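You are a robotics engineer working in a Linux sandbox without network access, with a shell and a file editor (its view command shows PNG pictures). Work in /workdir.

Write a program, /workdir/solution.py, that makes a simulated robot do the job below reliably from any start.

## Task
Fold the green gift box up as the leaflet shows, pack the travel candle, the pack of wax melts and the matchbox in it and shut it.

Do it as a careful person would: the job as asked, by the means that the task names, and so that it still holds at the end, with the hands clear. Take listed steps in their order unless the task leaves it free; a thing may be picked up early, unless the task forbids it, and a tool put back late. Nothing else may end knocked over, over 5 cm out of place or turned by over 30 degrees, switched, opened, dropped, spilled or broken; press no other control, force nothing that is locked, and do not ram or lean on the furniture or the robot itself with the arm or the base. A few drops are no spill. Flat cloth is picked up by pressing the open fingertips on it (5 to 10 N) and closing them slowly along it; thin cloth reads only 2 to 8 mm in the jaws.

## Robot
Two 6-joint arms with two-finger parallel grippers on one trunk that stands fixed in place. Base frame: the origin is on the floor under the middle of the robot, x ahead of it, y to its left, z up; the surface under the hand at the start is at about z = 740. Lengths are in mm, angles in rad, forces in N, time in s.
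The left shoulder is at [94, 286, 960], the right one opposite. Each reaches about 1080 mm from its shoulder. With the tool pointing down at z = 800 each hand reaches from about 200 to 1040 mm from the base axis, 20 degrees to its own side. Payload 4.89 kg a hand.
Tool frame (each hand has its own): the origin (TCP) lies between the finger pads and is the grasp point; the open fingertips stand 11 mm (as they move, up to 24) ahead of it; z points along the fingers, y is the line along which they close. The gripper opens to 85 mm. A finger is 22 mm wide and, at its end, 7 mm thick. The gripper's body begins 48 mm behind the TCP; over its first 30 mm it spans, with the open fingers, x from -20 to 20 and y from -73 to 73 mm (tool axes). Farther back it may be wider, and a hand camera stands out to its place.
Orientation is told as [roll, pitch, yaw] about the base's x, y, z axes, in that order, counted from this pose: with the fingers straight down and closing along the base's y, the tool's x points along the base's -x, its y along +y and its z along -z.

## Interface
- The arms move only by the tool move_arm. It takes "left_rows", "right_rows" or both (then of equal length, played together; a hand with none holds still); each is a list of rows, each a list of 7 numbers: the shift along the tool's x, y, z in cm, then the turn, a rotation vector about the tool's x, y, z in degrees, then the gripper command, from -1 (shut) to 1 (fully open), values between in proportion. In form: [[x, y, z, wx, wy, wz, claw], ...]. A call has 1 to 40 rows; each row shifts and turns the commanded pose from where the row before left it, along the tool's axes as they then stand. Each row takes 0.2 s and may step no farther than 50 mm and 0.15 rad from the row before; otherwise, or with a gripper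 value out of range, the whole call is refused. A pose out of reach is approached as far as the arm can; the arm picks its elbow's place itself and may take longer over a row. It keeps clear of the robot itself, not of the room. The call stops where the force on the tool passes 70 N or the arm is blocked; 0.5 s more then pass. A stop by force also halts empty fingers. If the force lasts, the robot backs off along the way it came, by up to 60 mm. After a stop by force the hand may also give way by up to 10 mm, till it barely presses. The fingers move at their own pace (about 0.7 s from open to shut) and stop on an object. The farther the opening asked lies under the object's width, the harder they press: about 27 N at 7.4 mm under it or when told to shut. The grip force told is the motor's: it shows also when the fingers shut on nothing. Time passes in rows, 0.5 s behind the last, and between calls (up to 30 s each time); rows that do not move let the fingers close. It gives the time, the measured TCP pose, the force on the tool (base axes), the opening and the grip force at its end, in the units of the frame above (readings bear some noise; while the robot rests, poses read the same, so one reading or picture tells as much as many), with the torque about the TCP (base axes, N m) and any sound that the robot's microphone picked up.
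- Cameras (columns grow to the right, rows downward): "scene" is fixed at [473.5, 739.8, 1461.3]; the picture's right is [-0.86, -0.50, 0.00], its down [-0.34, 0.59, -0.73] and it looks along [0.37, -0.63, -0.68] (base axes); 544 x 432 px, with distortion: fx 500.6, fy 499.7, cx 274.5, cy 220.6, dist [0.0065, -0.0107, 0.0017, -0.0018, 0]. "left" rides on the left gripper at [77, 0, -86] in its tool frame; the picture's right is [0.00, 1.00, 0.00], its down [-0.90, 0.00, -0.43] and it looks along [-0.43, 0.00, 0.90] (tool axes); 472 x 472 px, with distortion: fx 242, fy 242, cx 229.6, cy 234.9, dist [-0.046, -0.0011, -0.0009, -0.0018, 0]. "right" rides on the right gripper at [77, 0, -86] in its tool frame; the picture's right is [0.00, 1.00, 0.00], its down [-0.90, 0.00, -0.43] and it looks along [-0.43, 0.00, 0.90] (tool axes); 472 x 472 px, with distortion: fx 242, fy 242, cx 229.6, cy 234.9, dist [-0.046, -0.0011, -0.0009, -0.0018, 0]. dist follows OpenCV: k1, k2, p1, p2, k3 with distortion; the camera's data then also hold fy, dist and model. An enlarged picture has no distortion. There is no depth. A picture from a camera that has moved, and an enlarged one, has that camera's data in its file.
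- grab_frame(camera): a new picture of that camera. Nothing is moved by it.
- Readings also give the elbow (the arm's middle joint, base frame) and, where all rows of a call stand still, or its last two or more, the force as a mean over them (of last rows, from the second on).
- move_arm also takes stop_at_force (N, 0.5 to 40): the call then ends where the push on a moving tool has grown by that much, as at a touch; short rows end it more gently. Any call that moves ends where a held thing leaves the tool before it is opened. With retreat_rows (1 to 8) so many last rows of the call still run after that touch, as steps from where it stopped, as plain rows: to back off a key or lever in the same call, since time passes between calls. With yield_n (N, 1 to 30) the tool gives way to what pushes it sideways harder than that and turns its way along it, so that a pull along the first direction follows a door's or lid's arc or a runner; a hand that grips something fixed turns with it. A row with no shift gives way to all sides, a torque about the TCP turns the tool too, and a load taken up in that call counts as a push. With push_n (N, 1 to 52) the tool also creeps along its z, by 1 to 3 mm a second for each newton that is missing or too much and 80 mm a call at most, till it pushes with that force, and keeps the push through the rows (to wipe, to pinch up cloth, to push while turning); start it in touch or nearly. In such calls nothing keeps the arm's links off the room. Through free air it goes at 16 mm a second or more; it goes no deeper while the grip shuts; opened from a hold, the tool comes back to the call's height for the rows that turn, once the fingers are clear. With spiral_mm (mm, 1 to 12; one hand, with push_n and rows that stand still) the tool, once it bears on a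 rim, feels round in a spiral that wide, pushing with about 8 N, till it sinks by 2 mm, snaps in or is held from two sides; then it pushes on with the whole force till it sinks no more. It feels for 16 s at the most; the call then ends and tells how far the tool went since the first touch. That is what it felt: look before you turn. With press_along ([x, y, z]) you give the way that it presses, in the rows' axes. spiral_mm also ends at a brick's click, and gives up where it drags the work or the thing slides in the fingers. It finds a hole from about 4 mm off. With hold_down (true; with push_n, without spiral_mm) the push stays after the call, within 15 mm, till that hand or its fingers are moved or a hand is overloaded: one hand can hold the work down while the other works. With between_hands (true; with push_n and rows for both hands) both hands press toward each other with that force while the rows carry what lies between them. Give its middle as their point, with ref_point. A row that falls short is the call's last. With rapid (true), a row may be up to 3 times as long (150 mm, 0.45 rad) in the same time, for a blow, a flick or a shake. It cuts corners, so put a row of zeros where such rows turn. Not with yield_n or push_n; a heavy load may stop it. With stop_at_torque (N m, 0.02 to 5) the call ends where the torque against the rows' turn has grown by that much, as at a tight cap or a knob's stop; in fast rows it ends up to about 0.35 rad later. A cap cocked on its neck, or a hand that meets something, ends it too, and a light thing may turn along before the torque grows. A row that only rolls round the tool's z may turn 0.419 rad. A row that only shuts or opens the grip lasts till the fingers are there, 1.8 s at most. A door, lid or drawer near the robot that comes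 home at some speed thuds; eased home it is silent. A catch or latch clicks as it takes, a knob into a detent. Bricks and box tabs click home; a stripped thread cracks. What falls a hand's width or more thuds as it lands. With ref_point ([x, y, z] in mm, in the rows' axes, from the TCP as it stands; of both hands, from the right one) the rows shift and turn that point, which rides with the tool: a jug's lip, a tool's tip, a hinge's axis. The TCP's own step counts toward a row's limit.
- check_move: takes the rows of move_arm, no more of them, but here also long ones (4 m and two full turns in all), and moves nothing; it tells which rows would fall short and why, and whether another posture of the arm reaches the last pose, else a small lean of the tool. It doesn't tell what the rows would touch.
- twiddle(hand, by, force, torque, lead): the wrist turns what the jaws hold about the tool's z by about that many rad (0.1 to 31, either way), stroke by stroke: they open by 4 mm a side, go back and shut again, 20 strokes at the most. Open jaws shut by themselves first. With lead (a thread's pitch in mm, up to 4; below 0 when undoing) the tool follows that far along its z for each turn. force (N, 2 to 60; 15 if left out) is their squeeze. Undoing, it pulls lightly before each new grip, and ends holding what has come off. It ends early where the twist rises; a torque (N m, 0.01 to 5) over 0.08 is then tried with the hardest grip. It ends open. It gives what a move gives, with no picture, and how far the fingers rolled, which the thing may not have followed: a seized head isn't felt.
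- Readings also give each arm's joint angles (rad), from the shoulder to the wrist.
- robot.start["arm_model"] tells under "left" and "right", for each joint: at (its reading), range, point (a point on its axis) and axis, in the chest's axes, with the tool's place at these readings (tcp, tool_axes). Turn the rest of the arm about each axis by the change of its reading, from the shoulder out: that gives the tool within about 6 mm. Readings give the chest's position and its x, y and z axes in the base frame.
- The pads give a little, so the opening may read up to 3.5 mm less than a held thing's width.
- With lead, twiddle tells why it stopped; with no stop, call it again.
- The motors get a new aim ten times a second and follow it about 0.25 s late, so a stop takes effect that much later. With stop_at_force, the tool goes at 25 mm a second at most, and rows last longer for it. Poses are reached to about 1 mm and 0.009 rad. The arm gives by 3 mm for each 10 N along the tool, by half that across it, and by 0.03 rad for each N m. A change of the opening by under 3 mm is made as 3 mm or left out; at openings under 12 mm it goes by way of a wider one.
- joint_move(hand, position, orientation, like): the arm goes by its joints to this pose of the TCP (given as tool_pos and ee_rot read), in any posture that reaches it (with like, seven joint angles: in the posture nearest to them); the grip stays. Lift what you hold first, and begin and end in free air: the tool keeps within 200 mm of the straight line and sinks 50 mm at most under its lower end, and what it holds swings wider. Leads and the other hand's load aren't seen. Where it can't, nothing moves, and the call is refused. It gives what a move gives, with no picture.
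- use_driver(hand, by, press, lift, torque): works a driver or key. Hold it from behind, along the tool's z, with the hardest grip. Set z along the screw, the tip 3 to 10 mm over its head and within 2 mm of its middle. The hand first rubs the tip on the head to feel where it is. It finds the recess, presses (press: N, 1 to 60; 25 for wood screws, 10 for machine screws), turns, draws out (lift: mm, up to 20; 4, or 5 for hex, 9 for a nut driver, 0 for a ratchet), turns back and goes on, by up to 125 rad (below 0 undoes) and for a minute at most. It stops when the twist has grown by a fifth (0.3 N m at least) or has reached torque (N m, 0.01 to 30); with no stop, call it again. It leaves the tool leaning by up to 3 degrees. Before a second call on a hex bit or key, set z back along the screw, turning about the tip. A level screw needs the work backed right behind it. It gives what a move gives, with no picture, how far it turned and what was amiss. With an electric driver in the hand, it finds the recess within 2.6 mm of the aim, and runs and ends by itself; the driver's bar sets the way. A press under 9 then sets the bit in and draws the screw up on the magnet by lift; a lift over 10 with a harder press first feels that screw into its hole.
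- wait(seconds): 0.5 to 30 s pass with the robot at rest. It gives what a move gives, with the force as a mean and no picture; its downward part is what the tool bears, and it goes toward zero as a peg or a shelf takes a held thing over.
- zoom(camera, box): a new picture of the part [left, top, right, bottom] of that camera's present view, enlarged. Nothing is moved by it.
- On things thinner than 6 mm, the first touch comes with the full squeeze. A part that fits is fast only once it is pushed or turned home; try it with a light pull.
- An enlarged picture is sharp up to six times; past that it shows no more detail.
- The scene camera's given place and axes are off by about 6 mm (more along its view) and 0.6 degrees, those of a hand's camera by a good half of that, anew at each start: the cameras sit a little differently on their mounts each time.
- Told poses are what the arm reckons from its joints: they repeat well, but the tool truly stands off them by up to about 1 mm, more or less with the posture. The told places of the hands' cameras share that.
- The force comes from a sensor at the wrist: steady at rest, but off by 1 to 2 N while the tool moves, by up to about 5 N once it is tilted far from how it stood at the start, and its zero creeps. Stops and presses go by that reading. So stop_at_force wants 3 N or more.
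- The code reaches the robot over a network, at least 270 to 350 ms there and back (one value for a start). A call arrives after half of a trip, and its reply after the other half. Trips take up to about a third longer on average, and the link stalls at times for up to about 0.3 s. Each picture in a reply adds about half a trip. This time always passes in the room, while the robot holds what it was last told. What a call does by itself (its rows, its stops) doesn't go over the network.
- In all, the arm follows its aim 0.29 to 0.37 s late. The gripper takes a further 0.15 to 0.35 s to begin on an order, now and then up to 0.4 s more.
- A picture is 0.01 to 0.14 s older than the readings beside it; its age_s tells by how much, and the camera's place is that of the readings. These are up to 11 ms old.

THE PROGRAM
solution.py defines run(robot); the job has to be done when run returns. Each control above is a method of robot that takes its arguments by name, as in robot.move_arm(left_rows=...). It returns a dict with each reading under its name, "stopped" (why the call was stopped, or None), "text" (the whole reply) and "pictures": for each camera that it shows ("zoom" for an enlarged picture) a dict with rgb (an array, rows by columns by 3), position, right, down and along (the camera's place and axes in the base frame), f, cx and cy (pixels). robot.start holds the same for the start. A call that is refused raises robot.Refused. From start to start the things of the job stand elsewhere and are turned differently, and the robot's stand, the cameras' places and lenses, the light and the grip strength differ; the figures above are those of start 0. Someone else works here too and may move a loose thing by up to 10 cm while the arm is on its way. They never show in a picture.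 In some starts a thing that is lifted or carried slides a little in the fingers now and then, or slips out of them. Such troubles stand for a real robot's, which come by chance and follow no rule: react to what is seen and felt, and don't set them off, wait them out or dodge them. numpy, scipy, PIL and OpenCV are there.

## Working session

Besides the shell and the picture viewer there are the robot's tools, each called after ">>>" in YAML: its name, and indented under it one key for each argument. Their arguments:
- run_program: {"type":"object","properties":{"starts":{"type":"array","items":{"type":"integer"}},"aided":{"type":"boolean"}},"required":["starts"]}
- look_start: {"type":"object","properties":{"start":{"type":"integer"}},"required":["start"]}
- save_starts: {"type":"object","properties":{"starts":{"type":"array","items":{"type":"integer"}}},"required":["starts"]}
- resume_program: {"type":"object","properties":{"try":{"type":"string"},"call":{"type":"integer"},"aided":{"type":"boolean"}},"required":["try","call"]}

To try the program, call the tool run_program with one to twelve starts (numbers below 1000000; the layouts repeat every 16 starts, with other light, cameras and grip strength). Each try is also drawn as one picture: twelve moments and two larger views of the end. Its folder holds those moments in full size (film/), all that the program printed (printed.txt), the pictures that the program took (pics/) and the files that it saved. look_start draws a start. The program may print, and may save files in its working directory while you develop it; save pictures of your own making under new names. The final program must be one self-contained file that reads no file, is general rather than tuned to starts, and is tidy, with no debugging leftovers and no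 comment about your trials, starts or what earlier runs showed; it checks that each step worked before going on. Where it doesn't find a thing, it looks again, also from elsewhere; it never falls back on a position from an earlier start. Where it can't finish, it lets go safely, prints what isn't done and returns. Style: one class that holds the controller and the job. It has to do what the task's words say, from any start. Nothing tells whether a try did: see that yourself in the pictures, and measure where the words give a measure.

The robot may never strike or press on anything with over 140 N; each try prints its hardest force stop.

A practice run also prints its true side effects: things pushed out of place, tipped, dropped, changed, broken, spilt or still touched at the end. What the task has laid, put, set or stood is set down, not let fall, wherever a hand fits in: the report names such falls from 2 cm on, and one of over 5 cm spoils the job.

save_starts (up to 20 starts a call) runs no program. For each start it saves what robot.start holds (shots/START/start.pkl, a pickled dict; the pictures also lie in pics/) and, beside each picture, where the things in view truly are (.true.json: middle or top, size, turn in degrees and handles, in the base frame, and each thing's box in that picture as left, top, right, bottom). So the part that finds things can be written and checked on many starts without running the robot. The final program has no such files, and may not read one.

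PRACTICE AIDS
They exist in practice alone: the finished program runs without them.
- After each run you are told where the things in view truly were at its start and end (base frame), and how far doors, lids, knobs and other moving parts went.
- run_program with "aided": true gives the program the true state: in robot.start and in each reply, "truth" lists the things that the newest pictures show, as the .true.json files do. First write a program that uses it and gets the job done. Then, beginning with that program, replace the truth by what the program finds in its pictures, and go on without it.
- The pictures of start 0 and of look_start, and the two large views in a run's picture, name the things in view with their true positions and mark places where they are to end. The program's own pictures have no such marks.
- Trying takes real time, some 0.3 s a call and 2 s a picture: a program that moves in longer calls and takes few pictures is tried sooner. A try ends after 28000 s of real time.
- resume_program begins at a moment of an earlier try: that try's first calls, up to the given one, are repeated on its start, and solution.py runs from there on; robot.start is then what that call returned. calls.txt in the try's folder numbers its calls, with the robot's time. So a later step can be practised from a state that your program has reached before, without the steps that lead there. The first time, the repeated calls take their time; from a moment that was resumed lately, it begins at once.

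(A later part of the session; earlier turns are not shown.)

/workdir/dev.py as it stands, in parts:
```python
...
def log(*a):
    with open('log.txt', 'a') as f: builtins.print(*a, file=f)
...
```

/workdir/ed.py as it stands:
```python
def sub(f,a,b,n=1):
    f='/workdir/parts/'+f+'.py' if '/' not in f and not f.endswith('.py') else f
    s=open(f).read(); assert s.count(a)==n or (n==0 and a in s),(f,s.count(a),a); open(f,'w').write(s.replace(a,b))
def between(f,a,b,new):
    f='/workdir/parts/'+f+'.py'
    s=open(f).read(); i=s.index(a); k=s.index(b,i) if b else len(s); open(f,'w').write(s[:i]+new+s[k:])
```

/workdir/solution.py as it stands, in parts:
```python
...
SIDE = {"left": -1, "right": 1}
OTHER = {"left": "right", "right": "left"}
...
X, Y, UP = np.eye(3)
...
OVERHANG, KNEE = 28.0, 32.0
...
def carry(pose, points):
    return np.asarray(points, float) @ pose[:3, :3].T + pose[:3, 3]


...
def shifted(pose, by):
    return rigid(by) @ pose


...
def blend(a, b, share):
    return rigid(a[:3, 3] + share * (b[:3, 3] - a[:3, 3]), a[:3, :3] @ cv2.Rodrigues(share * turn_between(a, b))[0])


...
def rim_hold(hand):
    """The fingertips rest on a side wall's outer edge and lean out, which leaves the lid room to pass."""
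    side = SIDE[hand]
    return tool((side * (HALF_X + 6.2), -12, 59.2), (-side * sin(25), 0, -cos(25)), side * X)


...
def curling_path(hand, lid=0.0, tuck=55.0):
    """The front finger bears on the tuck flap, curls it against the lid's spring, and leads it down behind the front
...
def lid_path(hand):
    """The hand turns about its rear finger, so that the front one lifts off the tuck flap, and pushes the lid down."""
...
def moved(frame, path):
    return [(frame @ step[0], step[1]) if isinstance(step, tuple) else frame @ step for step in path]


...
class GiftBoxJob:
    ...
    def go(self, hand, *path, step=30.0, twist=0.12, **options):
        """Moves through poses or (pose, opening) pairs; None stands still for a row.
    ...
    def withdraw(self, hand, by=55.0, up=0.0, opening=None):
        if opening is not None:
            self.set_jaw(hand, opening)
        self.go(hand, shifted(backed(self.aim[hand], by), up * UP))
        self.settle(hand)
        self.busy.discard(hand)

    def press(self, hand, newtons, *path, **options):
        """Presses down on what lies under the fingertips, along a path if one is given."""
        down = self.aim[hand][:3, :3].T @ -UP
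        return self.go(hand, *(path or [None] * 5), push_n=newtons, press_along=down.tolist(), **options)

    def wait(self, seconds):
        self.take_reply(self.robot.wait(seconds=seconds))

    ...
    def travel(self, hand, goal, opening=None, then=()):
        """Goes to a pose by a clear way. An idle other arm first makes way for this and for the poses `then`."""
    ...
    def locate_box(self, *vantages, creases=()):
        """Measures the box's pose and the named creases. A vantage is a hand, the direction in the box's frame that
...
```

View /tmp/end069.png

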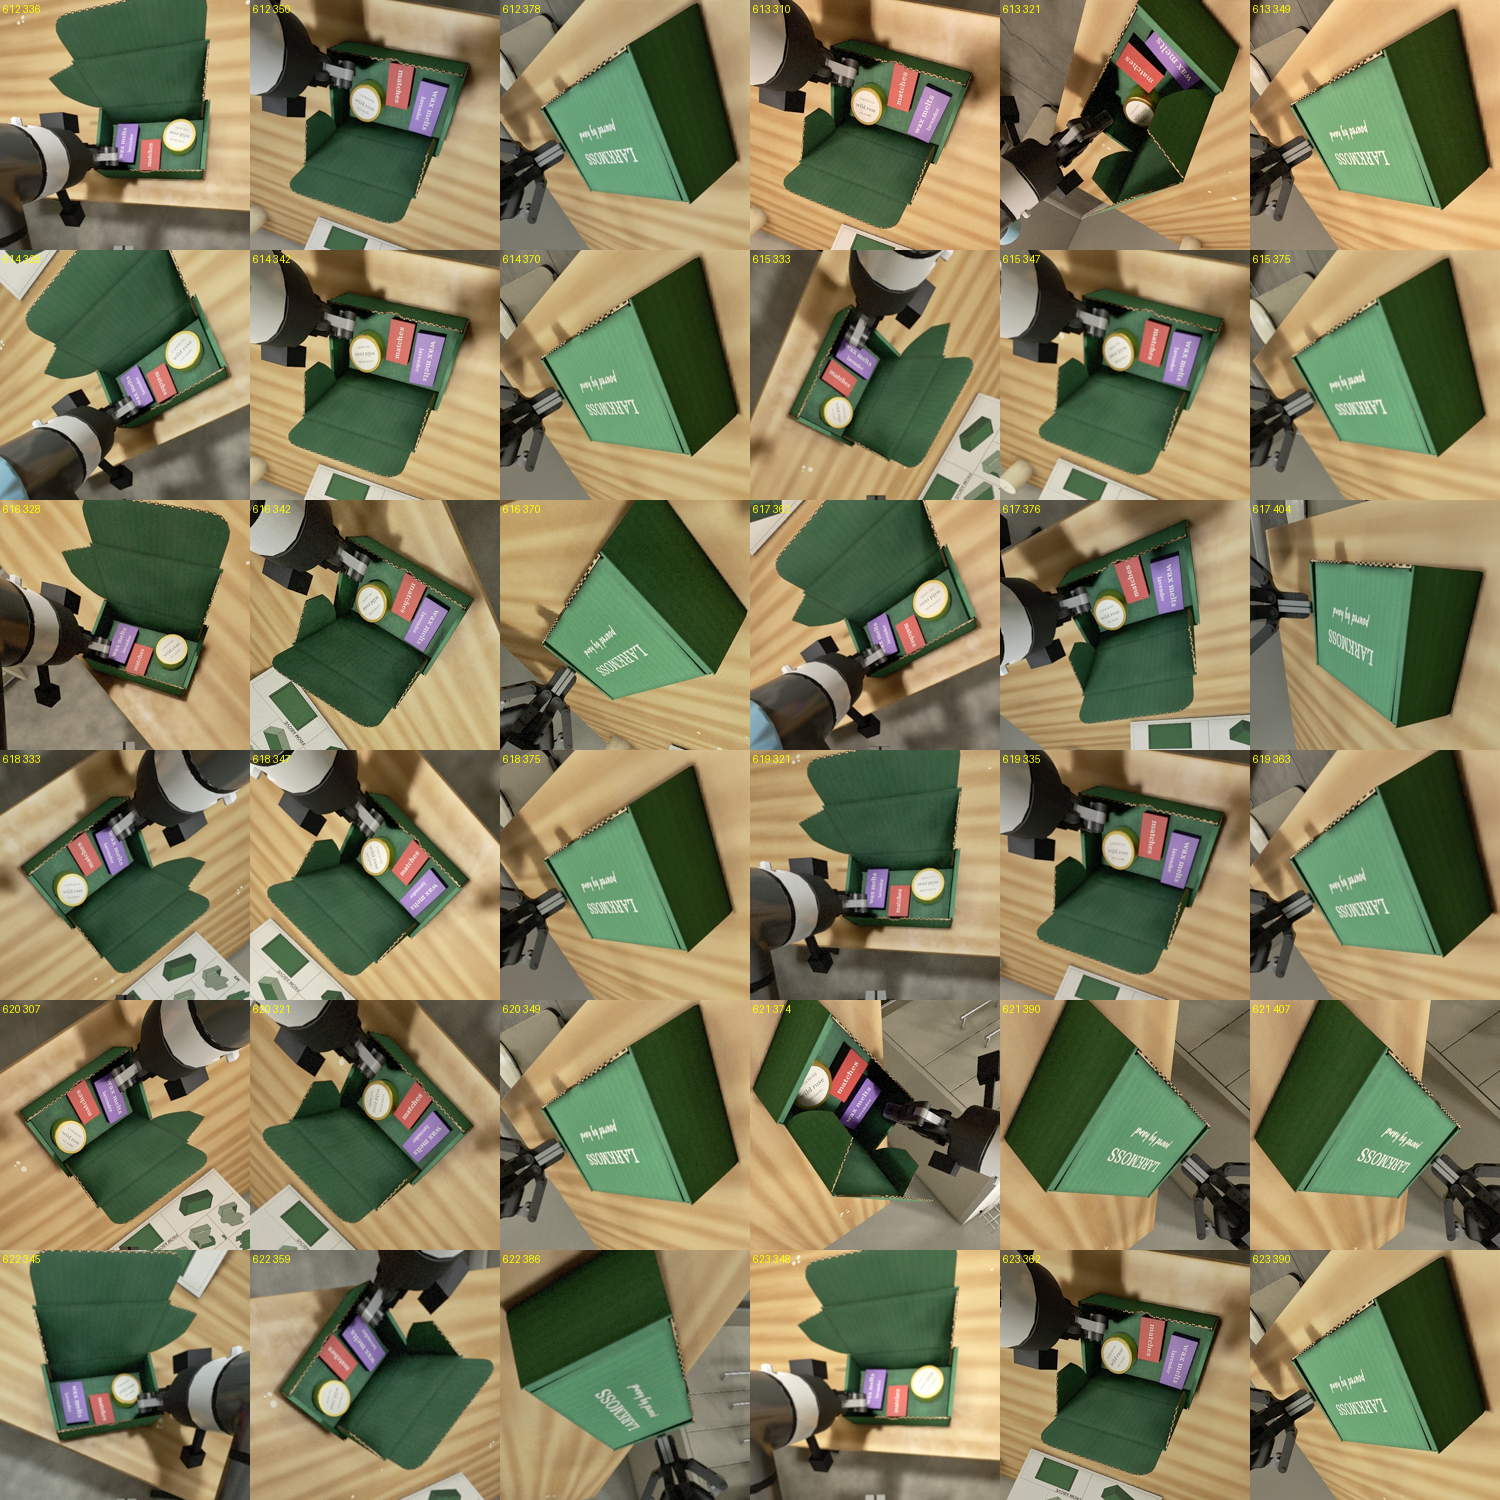

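```bash
cd /workdir && cat dev_solution.py; grep -n "def lid_path" -A16 solution.py; grep -n "def withdraw" -A16 solution.py; grep "=== 9" runs/067_start520/log.txt runs/067_start525/log.txt runs/067_start526/log.txt; tail -14 runs/067_start520/log.txt | cut -c1-200
```

```text
import sys; sys.path.insert(0,'/workdir')
from dev import *
def run(robot): Dev(robot, cheat=False).run()
531:def lid_path(hand):
532-    """The hand turns about its rear finger, so that the front one lifts off the tuck flap, and pushes the lid down."""
533-    path = []
534-    for lid, lean in ((67, 20), (68, 5), (69, -10), (70, -20), (78, -20), (86, -16)):
535-        tip = carry(folded("lid", {"back": 90, "lid": lid}), (SIDE[hand] * 30, TUCK_Y - 24, 0))
536-        path.append(tool(tip, (0, sin(lean), -cos(lean)), SIDE[hand] * X, KNEE, Y))
537-    return path
538-
539-
540-def poses_of(path):
541-    return np.array([step[0] if isinstance(step, tuple) else step for step in path])
542-
543-
544-def moved(frame, path):
545-    return [(frame @ step[0], step[1]) if isinstance(step, tuple) else frame @ step for step in path]
546-
547-
695:    def withdraw(self, hand, by=55.0, up=0.0, opening=None):
696-        if opening is not None:
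697-            self.set_jaw(hand, opening)
698-        self.go(hand, shifted(backed(self.aim[hand], by), up * UP))
699-        self.settle(hand)
700-        self.busy.discard(hand)
701-
702-    def press(self, hand, newtons, *path, **options):
703-        """Presses down on what lies under the fingertips, along a path if one is given."""
704-        down = self.aim[hand][:3, :3].T @ -UP
705-        return self.go(hand, *(path or [None] * 5), push_n=newtons, press_along=down.tolist(), **options)
706-
707-    def wait(self, seconds):
708-        self.take_reply(self.robot.wait(seconds=seconds))
709-
710-    def room(self, balls, near=()):
711-        """For each posture, the arm's least distance to the furniture, the robot's beam and the points `near`."""
runs/067_start520/log.txt:=== 9 shut the lid: call 300 t=893
runs/067_start525/log.txt:=== 9 shut the lid: call 331 t=951
runs/067_start526/log.txt:=== 9 shut the lid: call 325 t=931
   fit[289] 2v q=0.91 err -0.5,0.6,0.5 Lw 91/nan LID -3/-1 TUCK 6/nan
=== 8 fold the tuck flap: call 289 t=856
[292] set_jaw<fold_tuck L LID=-6 TUCK=5
[293] fold_tuck<_run_code L B=85 LID=-22 TUCK=90
[295] fold_tuck<_run_code L B=91 LID=2 TUCK=55
[296] set_jaw<withdraw L LID=-4
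   fit[300] 2v q=0.93 err 0.1,1.4,0.5 LID -3/-4 TUCK 53/53
=== 9 shut the lid: call 300 t=893
[305] shut_lid<_run_code R STOP in row 5 (right hand): the force on the tool changed b 
[306] press<shut_lid R F=[-2.7  0.  17. ] 
[308] shut_lid<_run_code L LID=55 TUCK=121
[309] shut_lid<_run_code L LID=87 TUCK=92
[310] press<shut_lid L LID=91 TUCK=88
   fit[315] 2v q=0.85 err -1.5,1.7,0.8 LID 86/91 TUCK 90/88
```

```bash
cd /workdir && cat > lid_solution.py <<'EOF'
import sys; sys.path.insert(0,'/workdir')
from dev import *
RUN='067_start520'
class Lid(Dev):
    def looks(s, hand):
        box = s.box
        for way in ((1, -0.2, 0.6), (1, 0.4, 0.55), (0.7, 0.7, 0.6)):
            s.box = box; s.angles.update(lid=90, tuck=90); log('way', way)
            try:
                v = s.locate_box((hand, (way[0]*SIDE[hand], *way[1:])), creases=("lid", "tuck"))
                log('      cam', carry(np.linalg.inv(s.box), v[0]['position']), 'lid %.1f' % s.angles['lid'])
            except RuntimeError as e: log('   ', e)
        s.box = box; s.angles.update(lid=70, tuck=100)
    def shut_lid(s):
        hand, holder = s.closer, OTHER[s.closer]
        s.withdraw(holder, opening=24)
        rim = s.box @ rim_hold(holder)
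        s.travel(holder, shifted(rim, 35 * UP), 0, then=[rim])
        s.go(holder, shifted(rim, 5 * UP))
        s.go(holder, shifted(rim, -5 * UP), step=2, stop_at_force=4)
        s.press(holder, 18, hold_down=True)
        s.busy.add(holder)
        L = lid_path(hand)
        for k, path in enumerate([curling_path(hand, s.angles["lid"], s.angles["tuck"]) + L[:-1],
                                  [shifted(L[-3], 30 * UP), L[-3], L[-2], blend(L[-2], L[-1], 0.55)],
                                  [shifted(L[-3], 30 * UP)] + L[-3:], [shifted(L[-3], 30 * UP)] + L[-3:]]):
            path = moved(s.box, path)
            s.travel(hand, path[0], KNEE, then=path)
            s.go(hand, *path[1:], step=5, twist=0.06, stop_at_force=12)
            if k == 3: s.press(hand, 8, *[None] * 8)
            s.withdraw(hand, 0, 60); s.wait(8); s.looks(hand)
def run(robot): Lid(robot, resume=RUN+':9').run()
EOF
cp lid_solution.py solution.py
```

```text
(no output)
```

>>> resume_program:
  try: "067_start520"
  call: 300
  aided: true

```text
start 520: the program ran to its end; ended at 1087 s after 64 calls; force stops 0; side effects: none; picture: runs/070_start520/film.png
truly, at the start (base frame, mm): green gift box middle [754.0, 198.0, 741.0], turned -150.0 degrees; travel candle middle [1022.0, 209.0, 753.0], turned -24.0 degrees; green gift box inside top [756.0, 195.0, 742.0], turned -150.0 degrees; pack of wax melts middle [800.0, -167.0, 749.0], turned -13.0 degrees; matchbox middle [623.0, -9.0, 748.0], turned 17.0 degrees; green gift box front wall middle [712.0, 270.0, 741.0], turned to 0.0 degrees (shut 90.0, open 0.0); green gift box right front ear middle [616.0, 213.0, 741.0], turned to -0.0 degrees (shut 90.0, open 0.0); green gift box left front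 ear middle [809.0, 325.0, 741.0], turned to -0.0 degrees (shut 90.0, open 0.0); green gift box right outer wall middle [649.0, 138.0, 741.0], turned to -0.0 degrees (shut 90.0, open 0.0); green gift box right wall top middle [621.0, 121.0, 741.0], turned to 0.0 degrees (shut 90.0, open 0.0); green gift box right inner wall middle [594.0, 105.0, 741.0], turned to 0.0 degrees (shut 90.0, open 0.0); green gift box left outer wall middle [858.0, 259.0, 741.0], turned to -0.0 degrees (shut 90.0, open 0.0); green gift box left wall top middle [886.0, 275.0, 741.0], turned to 0.0 degrees (shut 90.0, open 0.0); green gift box right lid wing middle [747.0, 1.0, 741.0], turned to 0.0 degrees (shut 90.0, open 0.0); green gift box back wall middle [796.0, 126.0, 741.0], turned to -0.0 degrees (shut 90.0, open 0.0); green gift box right back ear middle [698.0, 71.0, 741.0], turned to 0.0 degrees (shut 90.0, open 0.0)
truly, at the end (base frame, mm): green gift box middle [679.0, 118.0, 741.0], turned -105.0 degrees; travel candle middle [680.0, 69.0, 755.0], turned -46.0 degrees; green gift box inside top [682.0, 117.0, 742.0], turned -105.0 degrees; matchbox middle [670.0, 123.0, 750.0], turned -14.0 degrees; green gift box right wall top middle [656.0, 32.0, 801.0], turned to 88.9 degrees (shut 90.0, open 0.0); green gift box right front ear middle [627.0, 40.0, 770.0], turned to 89.7 degrees (shut 90.0, open 0.0); green gift box right outer wall middle [656.0, 30.0, 771.0], turned to 89.6 degrees (shut 90.0, open 0.0); green gift box right lid wing middle [657.0, 38.0, 777.0], turned to 89.7 degrees (shut 90.0, open 0.0); green gift box right inner wall middle [657.0, 34.0, 772.0], turned to 91.1 degrees (shut 90.0, open 0.0); green gift box right back ear middle [685.0, 25.0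, 769.0], turned to 89.7 degrees (shut 90.0, open 0.0); green gift box lid middle [679.0, 118.0, 799.0], turned to 90.9 degrees (shut 90.0, open 0.0); green gift box front wall middle [627.0, 131.0, 771.0], turned to 89.4 degrees (shut 90.0, open 0.0); green gift box tuck flap middle [628.0, 131.0, 770.0], turned to 88.6 degrees (shut 90.0, open 0.0); green gift box left wall top middle [701.0, 203.0, 801.0], turned to 88.4 degrees (shut 90.0, open 0.0); green gift box back wall middle [730.0, 104.0, 771.0], turned to 91.0 degrees (shut 90.0, open 0.0); green gift box left back ear middle [730.0, 196.0, 769.0], turned to 89.5 degrees (shut 90.0, open 0.0)
truly, parts that move: green gift box front wall turns from 90 (shut) to 0 (open) degrees: 0 at the start, -16.6 to 140.4 on the way, 89.4 at the end; green gift box right front ear turns from 90 (shut) to 0 (open) degrees: -0 at the start, -3.1 to 155.5 on the way, 89.7 at the end; green gift box left front ear turns from 90 (shut) to 0 (open) degrees: -0 at the start, -1.3 to 154.6 on the way, 89.5 at the end; green gift box right outer wall turns from 90 (shut) to 0 (open) degrees: -0 at the start, -0 to 90.4 on the way, 89.6 at the end; green gift box right wall top turns from 90 (shut) to 0 (open) degrees: 0 at the start, 0 to 100.8 on the way, 88.9 at the end; green gift box right inner wall turns from 90 (shut) to 0 (open) degrees: 0 at the start, 0 to 106.8 on the way, 91.1 at the end; green gift box left outer wall turns from 90 (shut) to 0 (open) degrees: -0 at the start, -0 to 90.5 on the way, 89.6 at the end; green gift box left wall top turns from 90 (shut) to 0 (open) degrees: 0 at the start, 0 to 95.2 on the way, 88.4 at the end
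The box is folded, packed and shut.
```

```bash
cd /workdir && cut -c1-150 runs/070_start520/log.txt; sed -i 's/067_start520/067_start525/' lid_solution.py; cp lid_solution.py solution.py
```

```text
=== 9 shut the lid: call 300 t=893
[301] set_jaw<withdraw R B=91 F=90 LID=-4 Li=92 Rbe=90 Rfe=90 Ri=91 Ro=90 Rt=89 Rw=90 TUCK=53 box@680,116,741,-105,0 matchbox@672,122,750,-14,0 melts@
[302] withdraw<shut_lid R Lw=92
[305] shut_lid<_run_code R STOP in row 5 (right hand): the force on the tool changed b 
[306] press<shut_lid R F=[-2.5  0.4 17.3] Lt=89
[308] shut_lid<_run_code L LID=55 TUCK=121
[309] shut_lid<_run_code L LID=77 TUCK=100
way (1, -0.2, 0.6)
   fit[314] 2v q=0.80 err -0.8,0.5,-0.1 LID 77/77 TUCK 101/100
      cam [-249.4  -49.7  180.6] lid 77.4
way (1, 0.4, 0.55)
   fit[317] 2v q=1.00 err 1.4,-0.4,0.3 LID 77/77 TUCK 99/100
      cam [-247.3   98.2  165.1] lid 76.6
way (0.7, 0.7, 0.6)
   fit[320] 2v q=0.98 err 0.9,-0.3,0.2 LID 77/77 TUCK 81/100
      cam [-192.3  135.9  213.4] lid 76.8
[322] shut_lid<_run_code L LID=82 TUCK=96
way (1, -0.2, 0.6)
   fit[327] 2v q=0.87 err -0.8,-0.4,0.0 LID 83/82 TUCK 95/96
      cam [-249.7  -50.9  180.8] lid 82.9
way (1, 0.4, 0.55)
   fit[330] 2v q=1.00 err 1.4,-0.3,0.4 LID 82/82 TUCK 91/96
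      cam [-246.8   98.1  164.8] lid 82.5
way (0.7, 0.7, 0.6)
   fit[333] 2v q=0.98 err 0.9,-0.3,0.3 LID 82/82 TUCK 86/96
      cam [-191.6  135.3  213.3] lid 82.5
[335] shut_lid<_run_code L LID=86 TUCK=94
way (1, -0.2, 0.6)
   fit[340] 2v q=0.83 err -0.8,0.2,0.5 LID 85/86 TUCK 91/94
      cam [-249.6  -50.   180.7] lid 84.8
way (1, 0.4, 0.55)
   fit[343] 2v q=1.00 err 1.1,-0.0,0.4 LID 86/86 TUCK 89/94
      cam [-246.1   98.5  164.7] lid 85.9
way (0.7, 0.7, 0.6)
   fit[346] 2v q=1.01 err 0.6,0.0,0.4 LID 86/86 TUCK 90/94
      cam [-191.7  135.7  212.9] lid 86.1
[349] press<shut_lid L LID=91 TUCK=88
way (1, -0.2, 0.6)
   fit[354] 2v q=0.93 err -1.3,1.2,1.0 LID 86/91 TUCK 92/88
      cam [-249.7  -48.5  180.5] lid 86.4
way (1, 0.4, 0.55)
   fit[357] 2v q=0.98 err 0.9,0.3,0.5 LID 91/91 TUCK 90/88
      cam [-246.5   98.2  165.3] lid 90.9
way (0.7, 0.7, 0.6)
   fit[360] 2v q=0.99 err 0.7,0.3,0.4 LID 94/91 TUCK 90/89
      cam [-191.1  135.9  212.7] lid 94.0
[362] set_jaw<withdraw R F=[-0.8 -0.9 15.6] 
```

>>> resume_program:
  try: "067_start525"
  call: 331
  aided: true

```text
start 525: the program ran to its end; ended at 1117 s after 63 calls; force stops 0; side effects: none; picture: runs/071_start525/film.png
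truly, at the start (base frame, mm): green gift box middle [639.0, -489.0, 741.0], turned -83.0 degrees; travel candle middle [901.0, -233.0, 753.0], turned 76.0 degrees; green gift box inside top [643.0, -489.0, 742.0], turned -83.0 degrees; pack of wax melts middle [407.0, -792.0, 749.0], turned -95.0 degrees; matchbox middle [459.0, -533.0, 748.0], turned 36.0 degrees; green gift box right front ear middle [570.0, -610.0, 741.0], turned to -0.0 degrees (shut 90.0, open 0.0); green gift box front wall middle [556.0, -499.0, 741.0], turned to 0.0 degrees (shut 90.0, open 0.0); green gift box right outer wall middle [653.0, -610.0, 741.0], turned to -0.0 degrees (shut 90.0, open 0.0); green gift box left front ear middle [544.0, -388.0, 741.0], turned to -0.0 degrees (shut 90.0, open 0.0); green gift box right wall top middle [657.0, -642.0, 741.0], turned to 0.0 degrees (shut 90.0, open 0.0); green gift box right inner wall middle [660.0, -673.0, 741.0], turned to 0.0 degrees (shut 90.0, open 0.0); green gift box left outer wall middle [625.0, -369.0, 741.0], turned to -0.0 degrees (shut 90.0, open 0.0); green gift box left inner wall middle [617.0, -306.0, 741.0], turned to 0.0 degrees (shut 90.0, open 0.0); green gift box right back ear middle [733.0, -591.0, 741.0], turned to 0.0 degrees (shut 90.0, open 0.0); green gift box left wall top middle [621.0, -337.0, 741.0], turned to 0.0 degrees (shut 90.0, open 0.0); green gift box back wall middle [722.0, -480.0, 741.0], turned to -0.0 degrees (shut 90.0, open 0.0)
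truly, at the end (base frame, mm): green gift box middle [582.0, -380.0, 741.0], turned -100.0 degrees; travel candle middle [588.0, -427.0, 755.0], turned 119.0 degrees; green gift box inside top [586.0, -380.0, 742.0], turned -100.0 degrees; matchbox middle [569.0, -373.0, 750.0], turned 170.0 degrees; green gift box right wall top middle [567.0, -467.0, 801.0], turned to 89.4 degrees (shut 90.0, open 0.0); green gift box lid middle [582.0, -380.0, 799.0], turned to 91.1 degrees (shut 90.0, open 0.0); green gift box right back ear middle [596.0, -472.0, 769.0], turned to 89.5 degrees (shut 90.0, open 0.0); green gift box right lid wing middle [568.0, -461.0, 777.0], turned to 90.6 degrees (shut 90.0, open 0.0); green gift box back wall middle [635.0, -389.0, 771.0], turned to 91.0 degrees (shut 90.0, open 0.0); green gift box right inner wall middle [567.0, -464.0, 772.0], turned to 90.3 degrees (shut 90.0, open 0.0); green gift box right outer wall middle [566.0, -469.0, 771.0], turned to 89.6 degrees (shut 90.0, open 0.0); green gift box right front ear middle [537.0, -462.0, 770.0], turned to 89.5 degrees (shut 90.0, open 0.0); green gift box left wall top middle [598.0, -292.0, 801.0], turned to 89.0 degrees (shut 90.0, open 0.0); green gift box tuck flap middle [531.0, -371.0, 770.0], turned to 88.5 degrees (shut 90.0, open 0.0); green gift box front wall middle [529.0, -370.0, 771.0], turned to 89.4 degrees (shut 90.0, open 0.0); green gift box left lid wing middle [597.0, -299.0, 777.0], turned to 91.5 degrees (shut 90.0, open 0.0)
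truly, parts that move: green gift box right front ear turns from 90 (shut) to 0 (open) degrees: -0 at the start, -4 to 155.4 on the way, 89.5 at the end; green gift box front wall turns from 90 (shut) to 0 (open) degrees: 0 at the start, -16.2 to 141.2 on the way, 89.4 at the end; green gift box right outer wall turns from 90 (shut) to 0 (open) degrees: -0 at the start, -0.5 to 90.5 on the way, 89.6 at the end; green gift box left front ear turns from 90 (shut) to 0 (open) degrees: -0 at the start, -1.3 to 154.1 on the way, 89.7 at the end; green gift box right wall top turns from 90 (shut) to 0 (open) degrees: 0 at the start, 0 to 102.1 on the way, 89.4 at the end; green gift box right inner wall turns from 90 (shut) to 0 (open) degrees: 0 at the start, 0 to 98.5 on the way, 90.3 at the end; green gift box left outer wall turns from 90 (shut) to 0 (open) degrees: -0 at the start, -0 to 90.5 on the way, 89.6 at the end; green gift box left inner wall turns from 90 (shut) to 0 (open) degrees: 0 at the start, 0 to 106.1 on the way, 91 at the end
The box is folded, packed and shut.
```

```bash
cd /workdir; cut -c1-150 runs/071_start525/log.txt; cp good_067.py solution.py; cmp job.py solution.py && echo "solution.py restored"; grep -n "SIDE\[hand\], -0.2, 0.6\|\"lid\"\] > 86" parts/*.py
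```

```text
=== 9 shut the lid: call 331 t=951
[332] set_jaw<withdraw L B=91 F=90 LID=-8 Lbe=90 Lfe=90 Li=91 Lo=90 Lt=89 Lw=92 Ri=90 TUCK=55 box@583,-379,741,-100,0 matchbox@570,-373,750,170,0 melt
[333] withdraw<shut_lid L Rw=91
[336] shut_lid<_run_code L STOP in row 5 (left hand): the force on the tool changed by 
[337] press<shut_lid L F=[-3.9  3.2 19. ] 
[339] shut_lid<_run_code R LID=53 Rt=90 TUCK=119
[340] shut_lid<_run_code R LID=78 TUCK=100
way (1, -0.2, 0.6)
   fit[345] 2v q=0.82 err 0.8,-1.4,-0.6 LID 77/77 TUCK 96/100
      cam [249.3 -48.9 180.5] lid 77.4
way (1, 0.4, 0.55)
   fit[348] 2v q=0.86 err 0.8,-0.6,-0.4 LID 78/77 TUCK 96/100
      cam [244.8  96.8 165.6] lid 77.8
way (0.7, 0.7, 0.6)
   fit[351] 2v q=0.83 err 0.6,-0.3,-0.4 LID 78/77 TUCK 96/100
      cam [176.9 151.  213.7] lid 77.8
[353] shut_lid<_run_code R LID=82 TUCK=97
way (1, -0.2, 0.6)
   fit[358] 2v q=0.86 err 0.5,-1.0,-0.8 LID 82/82 TUCK 93/97
      cam [249.1 -48.8 181.9] lid 81.6
way (1, 0.4, 0.55)
   fit[361] 2v q=0.89 err 0.7,-0.4,-0.5 LID 82/82 TUCK 93/97
      cam [244.3  97.1 166.4] lid 82.3
way (0.7, 0.7, 0.6)
   fit[364] 2v q=0.89 err 0.5,-0.4,-0.5 LID 82/82 TUCK 94/97
      cam [177.1 151.1 213.2] lid 82.2
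[366] shut_lid<_run_code R LID=86 TUCK=93
way (1, -0.2, 0.6)
   fit[371] 2v q=0.82 err 0.5,-1.1,-0.8 LID 90/86 TUCK 90/93
      cam [250.9 -49.4 181.4] lid 90.0
way (1, 0.4, 0.55)
   fit[374] 2v q=0.91 err 0.7,-0.4,-0.5 LID 87/86 TUCK 90/93
      cam [243.5  97.2 165. ] lid 86.7
way (0.7, 0.7, 0.6)
   fit[377] 2v q=0.90 err 0.5,-0.5,0.4 LID 87/86 TUCK 90/93
      cam [176.4 151.  213.2] lid 86.7
[380] press<shut_lid R LID=91 TUCK=88
way (1, -0.2, 0.6)
   fit[385] 2v q=0.86 err 0.5,-1.2,0.2 LID 90/91 TUCK 90/88
      cam [251.  -48.4 179.8] lid 90.0
way (1, 0.4, 0.55)
   fit[388] 2v q=0.80 err 0.4,-0.4,0.5 LID 109/91 TUCK 87/88
      cam [244.1  98.  165.6] lid 109.2
way (0.7, 0.7, 0.6)
   fit[391] 2v q=0.84 err 0.6,-0.4,0.4 LID 92/91 TUCK 90/88
      cam [175.8 151.3 212.8] lid 91.5
[392] set_jaw<withdraw L F=[ 0.2 -0.6 15.6] 
[394] make_way<stand_clear L Rbe=90 Rfe=90 Ro=90
solution.py restored
parts/g_fold.py:363:            self.locate_box((hand, (SIDE[hand], -0.2, 0.6)), creases=("lid", "tuck"))
parts/g_fold.py:364:            if self.angles["lid"] > 86:
```

```bash
cd /workdir && python3 - <<'EOF'
from ed import sub
sub('g_fold','''            self.locate_box((hand, (SIDE[hand], -0.2, 0.6)), creases=("lid", "tuck"))
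            if self.angles["lid"] > 86:''','''            # Seen from behind, a lid that is ajar stands out over the front wall.
            self.locate_box((hand, (SIDE[hand], 0.4, 0.55)), creases=("lid", "tuck"))
            if self.angles["lid"] > 88:''')
EOF
./build; cp job.py solution.py; diff good_067.py solution.py; timeout 500 python3 fake.py 13 8 2>&1 | tail -6 | cut -c1-200
```

```text
1895,1896c1895,1897
<             self.locate_box((hand, (SIDE[hand], -0.2, 0.6)), creases=("lid", "tuck"))
<             if self.angles["lid"] > 86:
---
>             # Seen from behind, a lid that is ajar stands out over the front wall.
>             self.locate_box((hand, (SIDE[hand], 0.4, 0.55)), creases=("lid", "tuck"))
>             if self.angles["lid"] > 88:
== 13
   take candle right lean 0 w56 True   take matchbox right lean 0 w56 True   take candle right lean 10 w56 True   take melts right lean 10 w40 True   take matchbox right lean 10 w36 True   end right r
== 8
   take candle left lean 25 w56 True   take matchbox right lean 0 w56 True   take candle left lean 10 w56 True   take melts left lean 10 w40 True   take matchbox left lean 10 w36 True   end right left
```

>>> run_program:
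  starts: [624,625,626,627,628,629,630,631,632,637,638,639]
  aided: false

```text
start 624: the program ran to its end; ended at 918 s after 315 calls; force stops 0; side effects: none; picture: runs/072_start624/film.png
truly, at the start (base frame, mm): green gift box middle [723.0, 197.0, 741.0], turned -80.0 degrees; travel candle middle [932.0, 410.0, 753.0], turned -36.0 degrees; green gift box inside top [727.0, 198.0, 742.0], turned -80.0 degrees; pack of wax melts middle [807.0, -87.0, 749.0], turned -152.0 degrees; matchbox middle [899.0, -40.0, 748.0], turned -161.0 degrees; green gift box right front ear middle [661.0, 73.0, 741.0], turned to -0.0 degrees (shut 90.0, open 0.0); green gift box left inner wall middle [692.0, 379.0, 741.0], turned to 0.0 degrees (shut 90.0, open 0.0); green gift box left wall top middle [697.0, 348.0, 741.0], turned to 0.0 degrees (shut 90.0, open 0.0); green gift box right inner wall middle [754.0, 14.0, 741.0], turned to 0.0 degrees (shut 90.0, open 0.0); green gift box left front ear middle [624.0, 293.0, 741.0], turned to -0.0 degrees (shut 90.0, open 0.0); green gift box left outer wall middle [703.0, 316.0, 741.0], turned to -0.0 degrees (shut 90.0, open 0.0); green gift box right wall top middle [749.0, 46.0, 741.0], turned to 0.0 degrees (shut 90.0, open 0.0); green gift box right outer wall middle [743.0, 78.0, 741.0], turned to -0.0 degrees (shut 90.0, open 0.0); green gift box left back ear middle [785.0, 321.0, 741.0], turned to 0.0 degrees (shut 90.0, open 0.0); green gift box front wall middle [641.0, 183.0, 741.0], turned to 0.0 degrees (shut 90.0, open 0.0); green gift box left lid wing middle [870.0, 329.0, 741.0], turned to 0.0 degrees (shut 90.0, open 0.0)
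truly, at the end (base frame, mm): green gift box middle [693.0, 190.0, 741.0], turned -90.0 degrees; travel candle middle [706.0, 142.0, 755.0], turned -48.0 degrees; green gift box inside top [697.0, 190.0, 742.0], turned -90.0 degrees; pack of wax melts middle [699.0, 240.0, 751.0], turned -180.0 degrees; matchbox middle [679.0, 191.0, 750.0], turned 179.0 degrees; green gift box left wall top middle [693.0, 278.0, 801.0], turned to 88.7 degrees (shut 90.0, open 0.0); green gift box left lid wing middle [693.0, 271.0, 777.0], turned to 92.3 degrees (shut 90.0, open 0.0); green gift box left back ear middle [722.0, 278.0, 769.0], turned to 89.5 degrees (shut 90.0, open 0.0); green gift box left outer wall middle [693.0, 281.0, 771.0], turned to 89.6 degrees (shut 90.0, open 0.0); green gift box left inner wall middle [693.0, 276.0, 772.0], turned to 91.3 degrees (shut 90.0, open 0.0); green gift box left front ear middle [663.0, 278.0, 770.0], turned to 89.5 degrees (shut 90.0, open 0.0); green gift box lid middle [693.0, 190.0, 799.0], turned to 91.1 degrees (shut 90.0, open 0.0); green gift box right wall top middle [693.0, 101.0, 801.0], turned to 88.6 degrees (shut 90.0, open 0.0); green gift box back wall middle [746.0, 190.0, 771.0], turned to 91.0 degrees (shut 90.0, open 0.0); green gift box right front ear middle [662.0, 101.0, 770.0], turned to 89.7 degrees (shut 90.0, open 0.0); green gift box right outer wall middle [693.0, 99.0, 771.0], turned to 89.6 degrees (shut 90.0, open 0.0)
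truly, parts that move: green gift box right front ear turns from 90 (shut) to 0 (open) degrees: -0 at the start, -4.6 to 155.8 on the way, 89.7 at the end; green gift box left inner wall turns from 90 (shut) to 0 (open) degrees: 0 at the start, 0 to 104.8 on the way, 91.3 at the end; green gift box left wall top turns from 90 (shut) to 0 (open) degrees: 0 at the start, 0 to 99.9 on the way, 88.7 at the end; green gift box right inner wall turns from 90 (shut) to 0 (open) degrees: 0 at the start, 0 to 106.4 on the way, 91.7 at the end; green gift box left front ear turns from 90 (shut) to 0 (open) degrees: -0 at the start, -1.3 to 155.1 on the way, 89.5 at the end; green gift box left outer wall turns from 90 (shut) to 0 (open) degrees: -0 at the start, -0.3 to 90.5 on the way, 89.6 at the end; green gift box right wall top turns from 90 (shut) to 0 (open) degrees: 0 at the start, 0 to 102.6 on the way, 88.6 at the end; green gift box right outer wall turns from 90 (shut) to 0 (open) degrees: -0 at the start, -0.5 to 90.4 on the way, 89.6 at the end
The box is folded, packed and shut.

start 625: the program ran to its end; ended at 992 s after 340 calls; force stops 0; side effects: none; picture: runs/072_start625/film.png
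truly, at the start (base frame, mm): green gift box middle [770.0, 216.0, 741.0], turned -126.0 degrees; travel candle middle [971.0, 507.0, 753.0], turned -139.0 degrees; green gift box inside top [773.0, 214.0, 742.0], turned -126.0 degrees; pack of wax melts middle [872.0, 20.0, 751.0], turned 9.0 degrees; matchbox middle [940.0, -135.0, 748.0], turned -56.0 degrees; green gift box left front ear middle [770.0, 355.0, 741.0], turned to -0.0 degrees (shut 90.0, open 0.0); green gift box front wall middle [703.0, 265.0, 741.0], turned to 0.0 degrees (shut 90.0, open 0.0); green gift box left outer wall middle [841.0, 314.0, 741.0], turned to -0.0 degrees (shut 90.0, open 0.0); green gift box left wall top middle [860.0, 340.0, 741.0], turned to -0.0 degrees (shut 90.0, open 0.0); green gift box left inner wall middle [879.0, 366.0, 741.0], turned to -0.0 degrees (shut 90.0, open 0.0); green gift box right inner wall middle [661.0, 67.0, 741.0], turned to -0.0 degrees (shut 90.0, open 0.0); green gift box right front ear middle [638.0, 174.0, 741.0], turned to 0.0 degrees (shut 90.0, open 0.0); green gift box right wall top middle [680.0, 92.0, 741.0], turned to -0.0 degrees (shut 90.0, open 0.0); green gift box left back ear middle [902.0, 259.0, 741.0], turned to 0.0 degrees (shut 90.0, open 0.0); green gift box right outer wall middle [699.0, 119.0, 741.0], turned to 0.0 degrees (shut 90.0, open 0.0); green gift box back wall middle [838.0, 167.0, 741.0], turned to -0.0 degrees (shut 90.0, open 0.0)
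truly, at the end (base frame, mm): green gift box middle [698.0, 196.0, 741.0], turned -91.0 degrees; travel candle middle [711.0, 150.0, 755.0], turned -142.0 degrees; green gift box inside top [702.0, 196.0, 742.0], turned -91.0 degrees; pack of wax melts middle [703.0, 248.0, 751.0], turned -3.0 degrees; matchbox middle [685.0, 201.0, 750.0], turned 0.0 degrees; green gift box left wall top middle [699.0, 285.0, 801.0], turned to 89.1 degrees (shut 90.0, open 0.0); green gift box left lid wing middle [699.0, 278.0, 777.0], turned to 91.7 degrees (shut 90.0, open 0.0); green gift box left back ear middle [729.0, 284.0, 769.0], turned to 89.5 degrees (shut 90.0, open 0.0); green gift box left outer wall middle [699.0, 287.0, 771.0], turned to 89.6 degrees (shut 90.0, open 0.0); green gift box left inner wall middle [699.0, 282.0, 772.0], turned to 90.9 degrees (shut 90.0, open 0.0); green gift box left front ear middle [669.0, 285.0, 770.0], turned to 89.5 degrees (shut 90.0, open 0.0); green gift box lid middle [698.0, 196.0, 799.0], turned to 91.1 degrees (shut 90.0, open 0.0); green gift box right wall top middle [696.0, 107.0, 801.0], turned to 89.5 degrees (shut 90.0, open 0.0); green gift box back wall middle [751.0, 195.0, 771.0], turned to 91.0 degrees (shut 90.0, open 0.0); green gift box right front ear middle [666.0, 108.0, 770.0], turned to 89.9 degrees (shut 90.0, open 0.0); green gift box right outer wall middle [696.0, 105.0, 771.0], turned to 89.6 degrees (shut 90.0, open 0.0)
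truly, parts that move: green gift box left front ear turns from 90 (shut) to 0 (open) degrees: -0 at the start, -1.3 to 154.4 on the way, 89.5 at the end; green gift box front wall turns from 90 (shut) to 0 (open) degrees: 0 at the start, -15.9 to 141.7 on the way, 89.3 at the end; green gift box left outer wall turns from 90 (shut) to 0 (open) degrees: -0 at the start, -0.8 to 90.4 on the way, 89.6 at the end; green gift box left wall top turns from 90 (shut) to 0 (open) degrees: -0 at the start, -0 to 101.6 on the way, 89.1 at the end; green gift box left inner wall turns from 90 (shut) to 0 (open) degrees: -0 at the start, -0 to 94.7 on the way, 90.9 at the end; green gift box right inner wall turns from 90 (shut) to 0 (open) degrees: -0 at the start, -0 to 100.8 on the way, 90.8 at the end; green gift box right front ear turns from 90 (shut) to 0 (open) degrees: 0 at the start, -4.5 to 155.8 on the way, 89.9 at the end; green gift box right wall top turns from 90 (shut) to 0 (open) degrees: -0 at the start, -0 to 102.7 on the way, 89.5 at the end
The box is folded, packed and shut.

start 626: the program ran to its end; ended at 895 s after 314 calls; force stops 0; side effects: none; picture: runs/072_start626/film.png
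truly, at the start (base frame, mm): green gift box middle [767.0, 232.0, 741.0], turned -102.0 degrees; travel candle middle [928.0, 431.0, 753.0], turned 119.0 degrees; green gift box inside top [771.0, 231.0, 742.0], turned -102.0 degrees; pack of wax melts middle [805.0, -198.0, 749.0], turned -20.0 degrees; matchbox middle [907.0, -194.0, 748.0], turned 156.0 degrees; green gift box front wall middle [686.0, 249.0, 741.0], turned to 0.0 degrees (shut 90.0, open 0.0); green gift box left front ear middle [711.0, 358.0, 741.0], turned to -0.0 degrees (shut 90.0, open 0.0); green gift box right front ear middle [664.0, 139.0, 741.0], turned to -0.0 degrees (shut 90.0, open 0.0); green gift box left outer wall middle [792.0, 350.0, 741.0], turned to -0.0 degrees (shut 90.0, open 0.0); green gift box left wall top middle [799.0, 382.0, 741.0], turned to 0.0 degrees (shut 90.0, open 0.0); green gift box left inner wall middle [806.0, 413.0, 741.0], turned to 0.0 degrees (shut 90.0, open 0.0); green gift box right outer wall middle [742.0, 113.0, 741.0], turned to -0.0 degrees (shut 90.0, open 0.0); green gift box right wall top middle [736.0, 82.0, 741.0], turned to 0.0 degrees (shut 90.0, open 0.0); green gift box back wall middle [849.0, 215.0, 741.0], turned to -0.0 degrees (shut 90.0, open 0.0); green gift box left back ear middle [871.0, 324.0, 741.0], turned to 0.0 degrees (shut 90.0, open 0.0); green gift box right inner wall middle [729.0, 51.0, 741.0], turned to 0.0 degrees (shut 90.0, open 0.0)
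truly, at the end (base frame, mm): green gift box middle [747.0, 134.0, 741.0], turned -90.0 degrees; travel candle middle [762.0, 88.0, 755.0], turned 80.0 degrees; green gift box inside top [751.0, 134.0, 742.0], turned -90.0 degrees; pack of wax melts middle [752.0, 184.0, 751.0], turned 0.0 degrees; matchbox middle [732.0, 139.0, 750.0], turned -179.0 degrees; green gift box left wall top middle [746.0, 222.0, 801.0], turned to 89.2 degrees (shut 90.0, open 0.0); green gift box left lid wing middle [746.0, 216.0, 777.0], turned to 90.7 degrees (shut 90.0, open 0.0); green gift box left back ear middle [776.0, 223.0, 769.0], turned to 89.5 degrees (shut 90.0, open 0.0); green gift box left outer wall middle [746.0, 225.0, 771.0], turned to 89.6 degrees (shut 90.0, open 0.0); green gift box left inner wall middle [746.0, 220.0, 772.0], turned to 90.9 degrees (shut 90.0, open 0.0); green gift box left front ear middle [716.0, 222.0, 770.0], turned to 89.5 degrees (shut 90.0, open 0.0); green gift box lid middle [747.0, 134.0, 799.0], turned to 91.0 degrees (shut 90.0, open 0.0); green gift box right wall top middle [747.0, 45.0, 801.0], turned to 89.2 degrees (shut 90.0, open 0.0); green gift box back wall middle [799.0, 134.0, 771.0], turned to 91.1 degrees (shut 90.0, open 0.0); green gift box right front ear middle [717.0, 45.0, 770.0], turned to 89.7 degrees (shut 90.0, open 0.0); green gift box tuck flap middle [695.0, 133.0, 770.0], turned to 88.5 degrees (shut 90.0, open 0.0)
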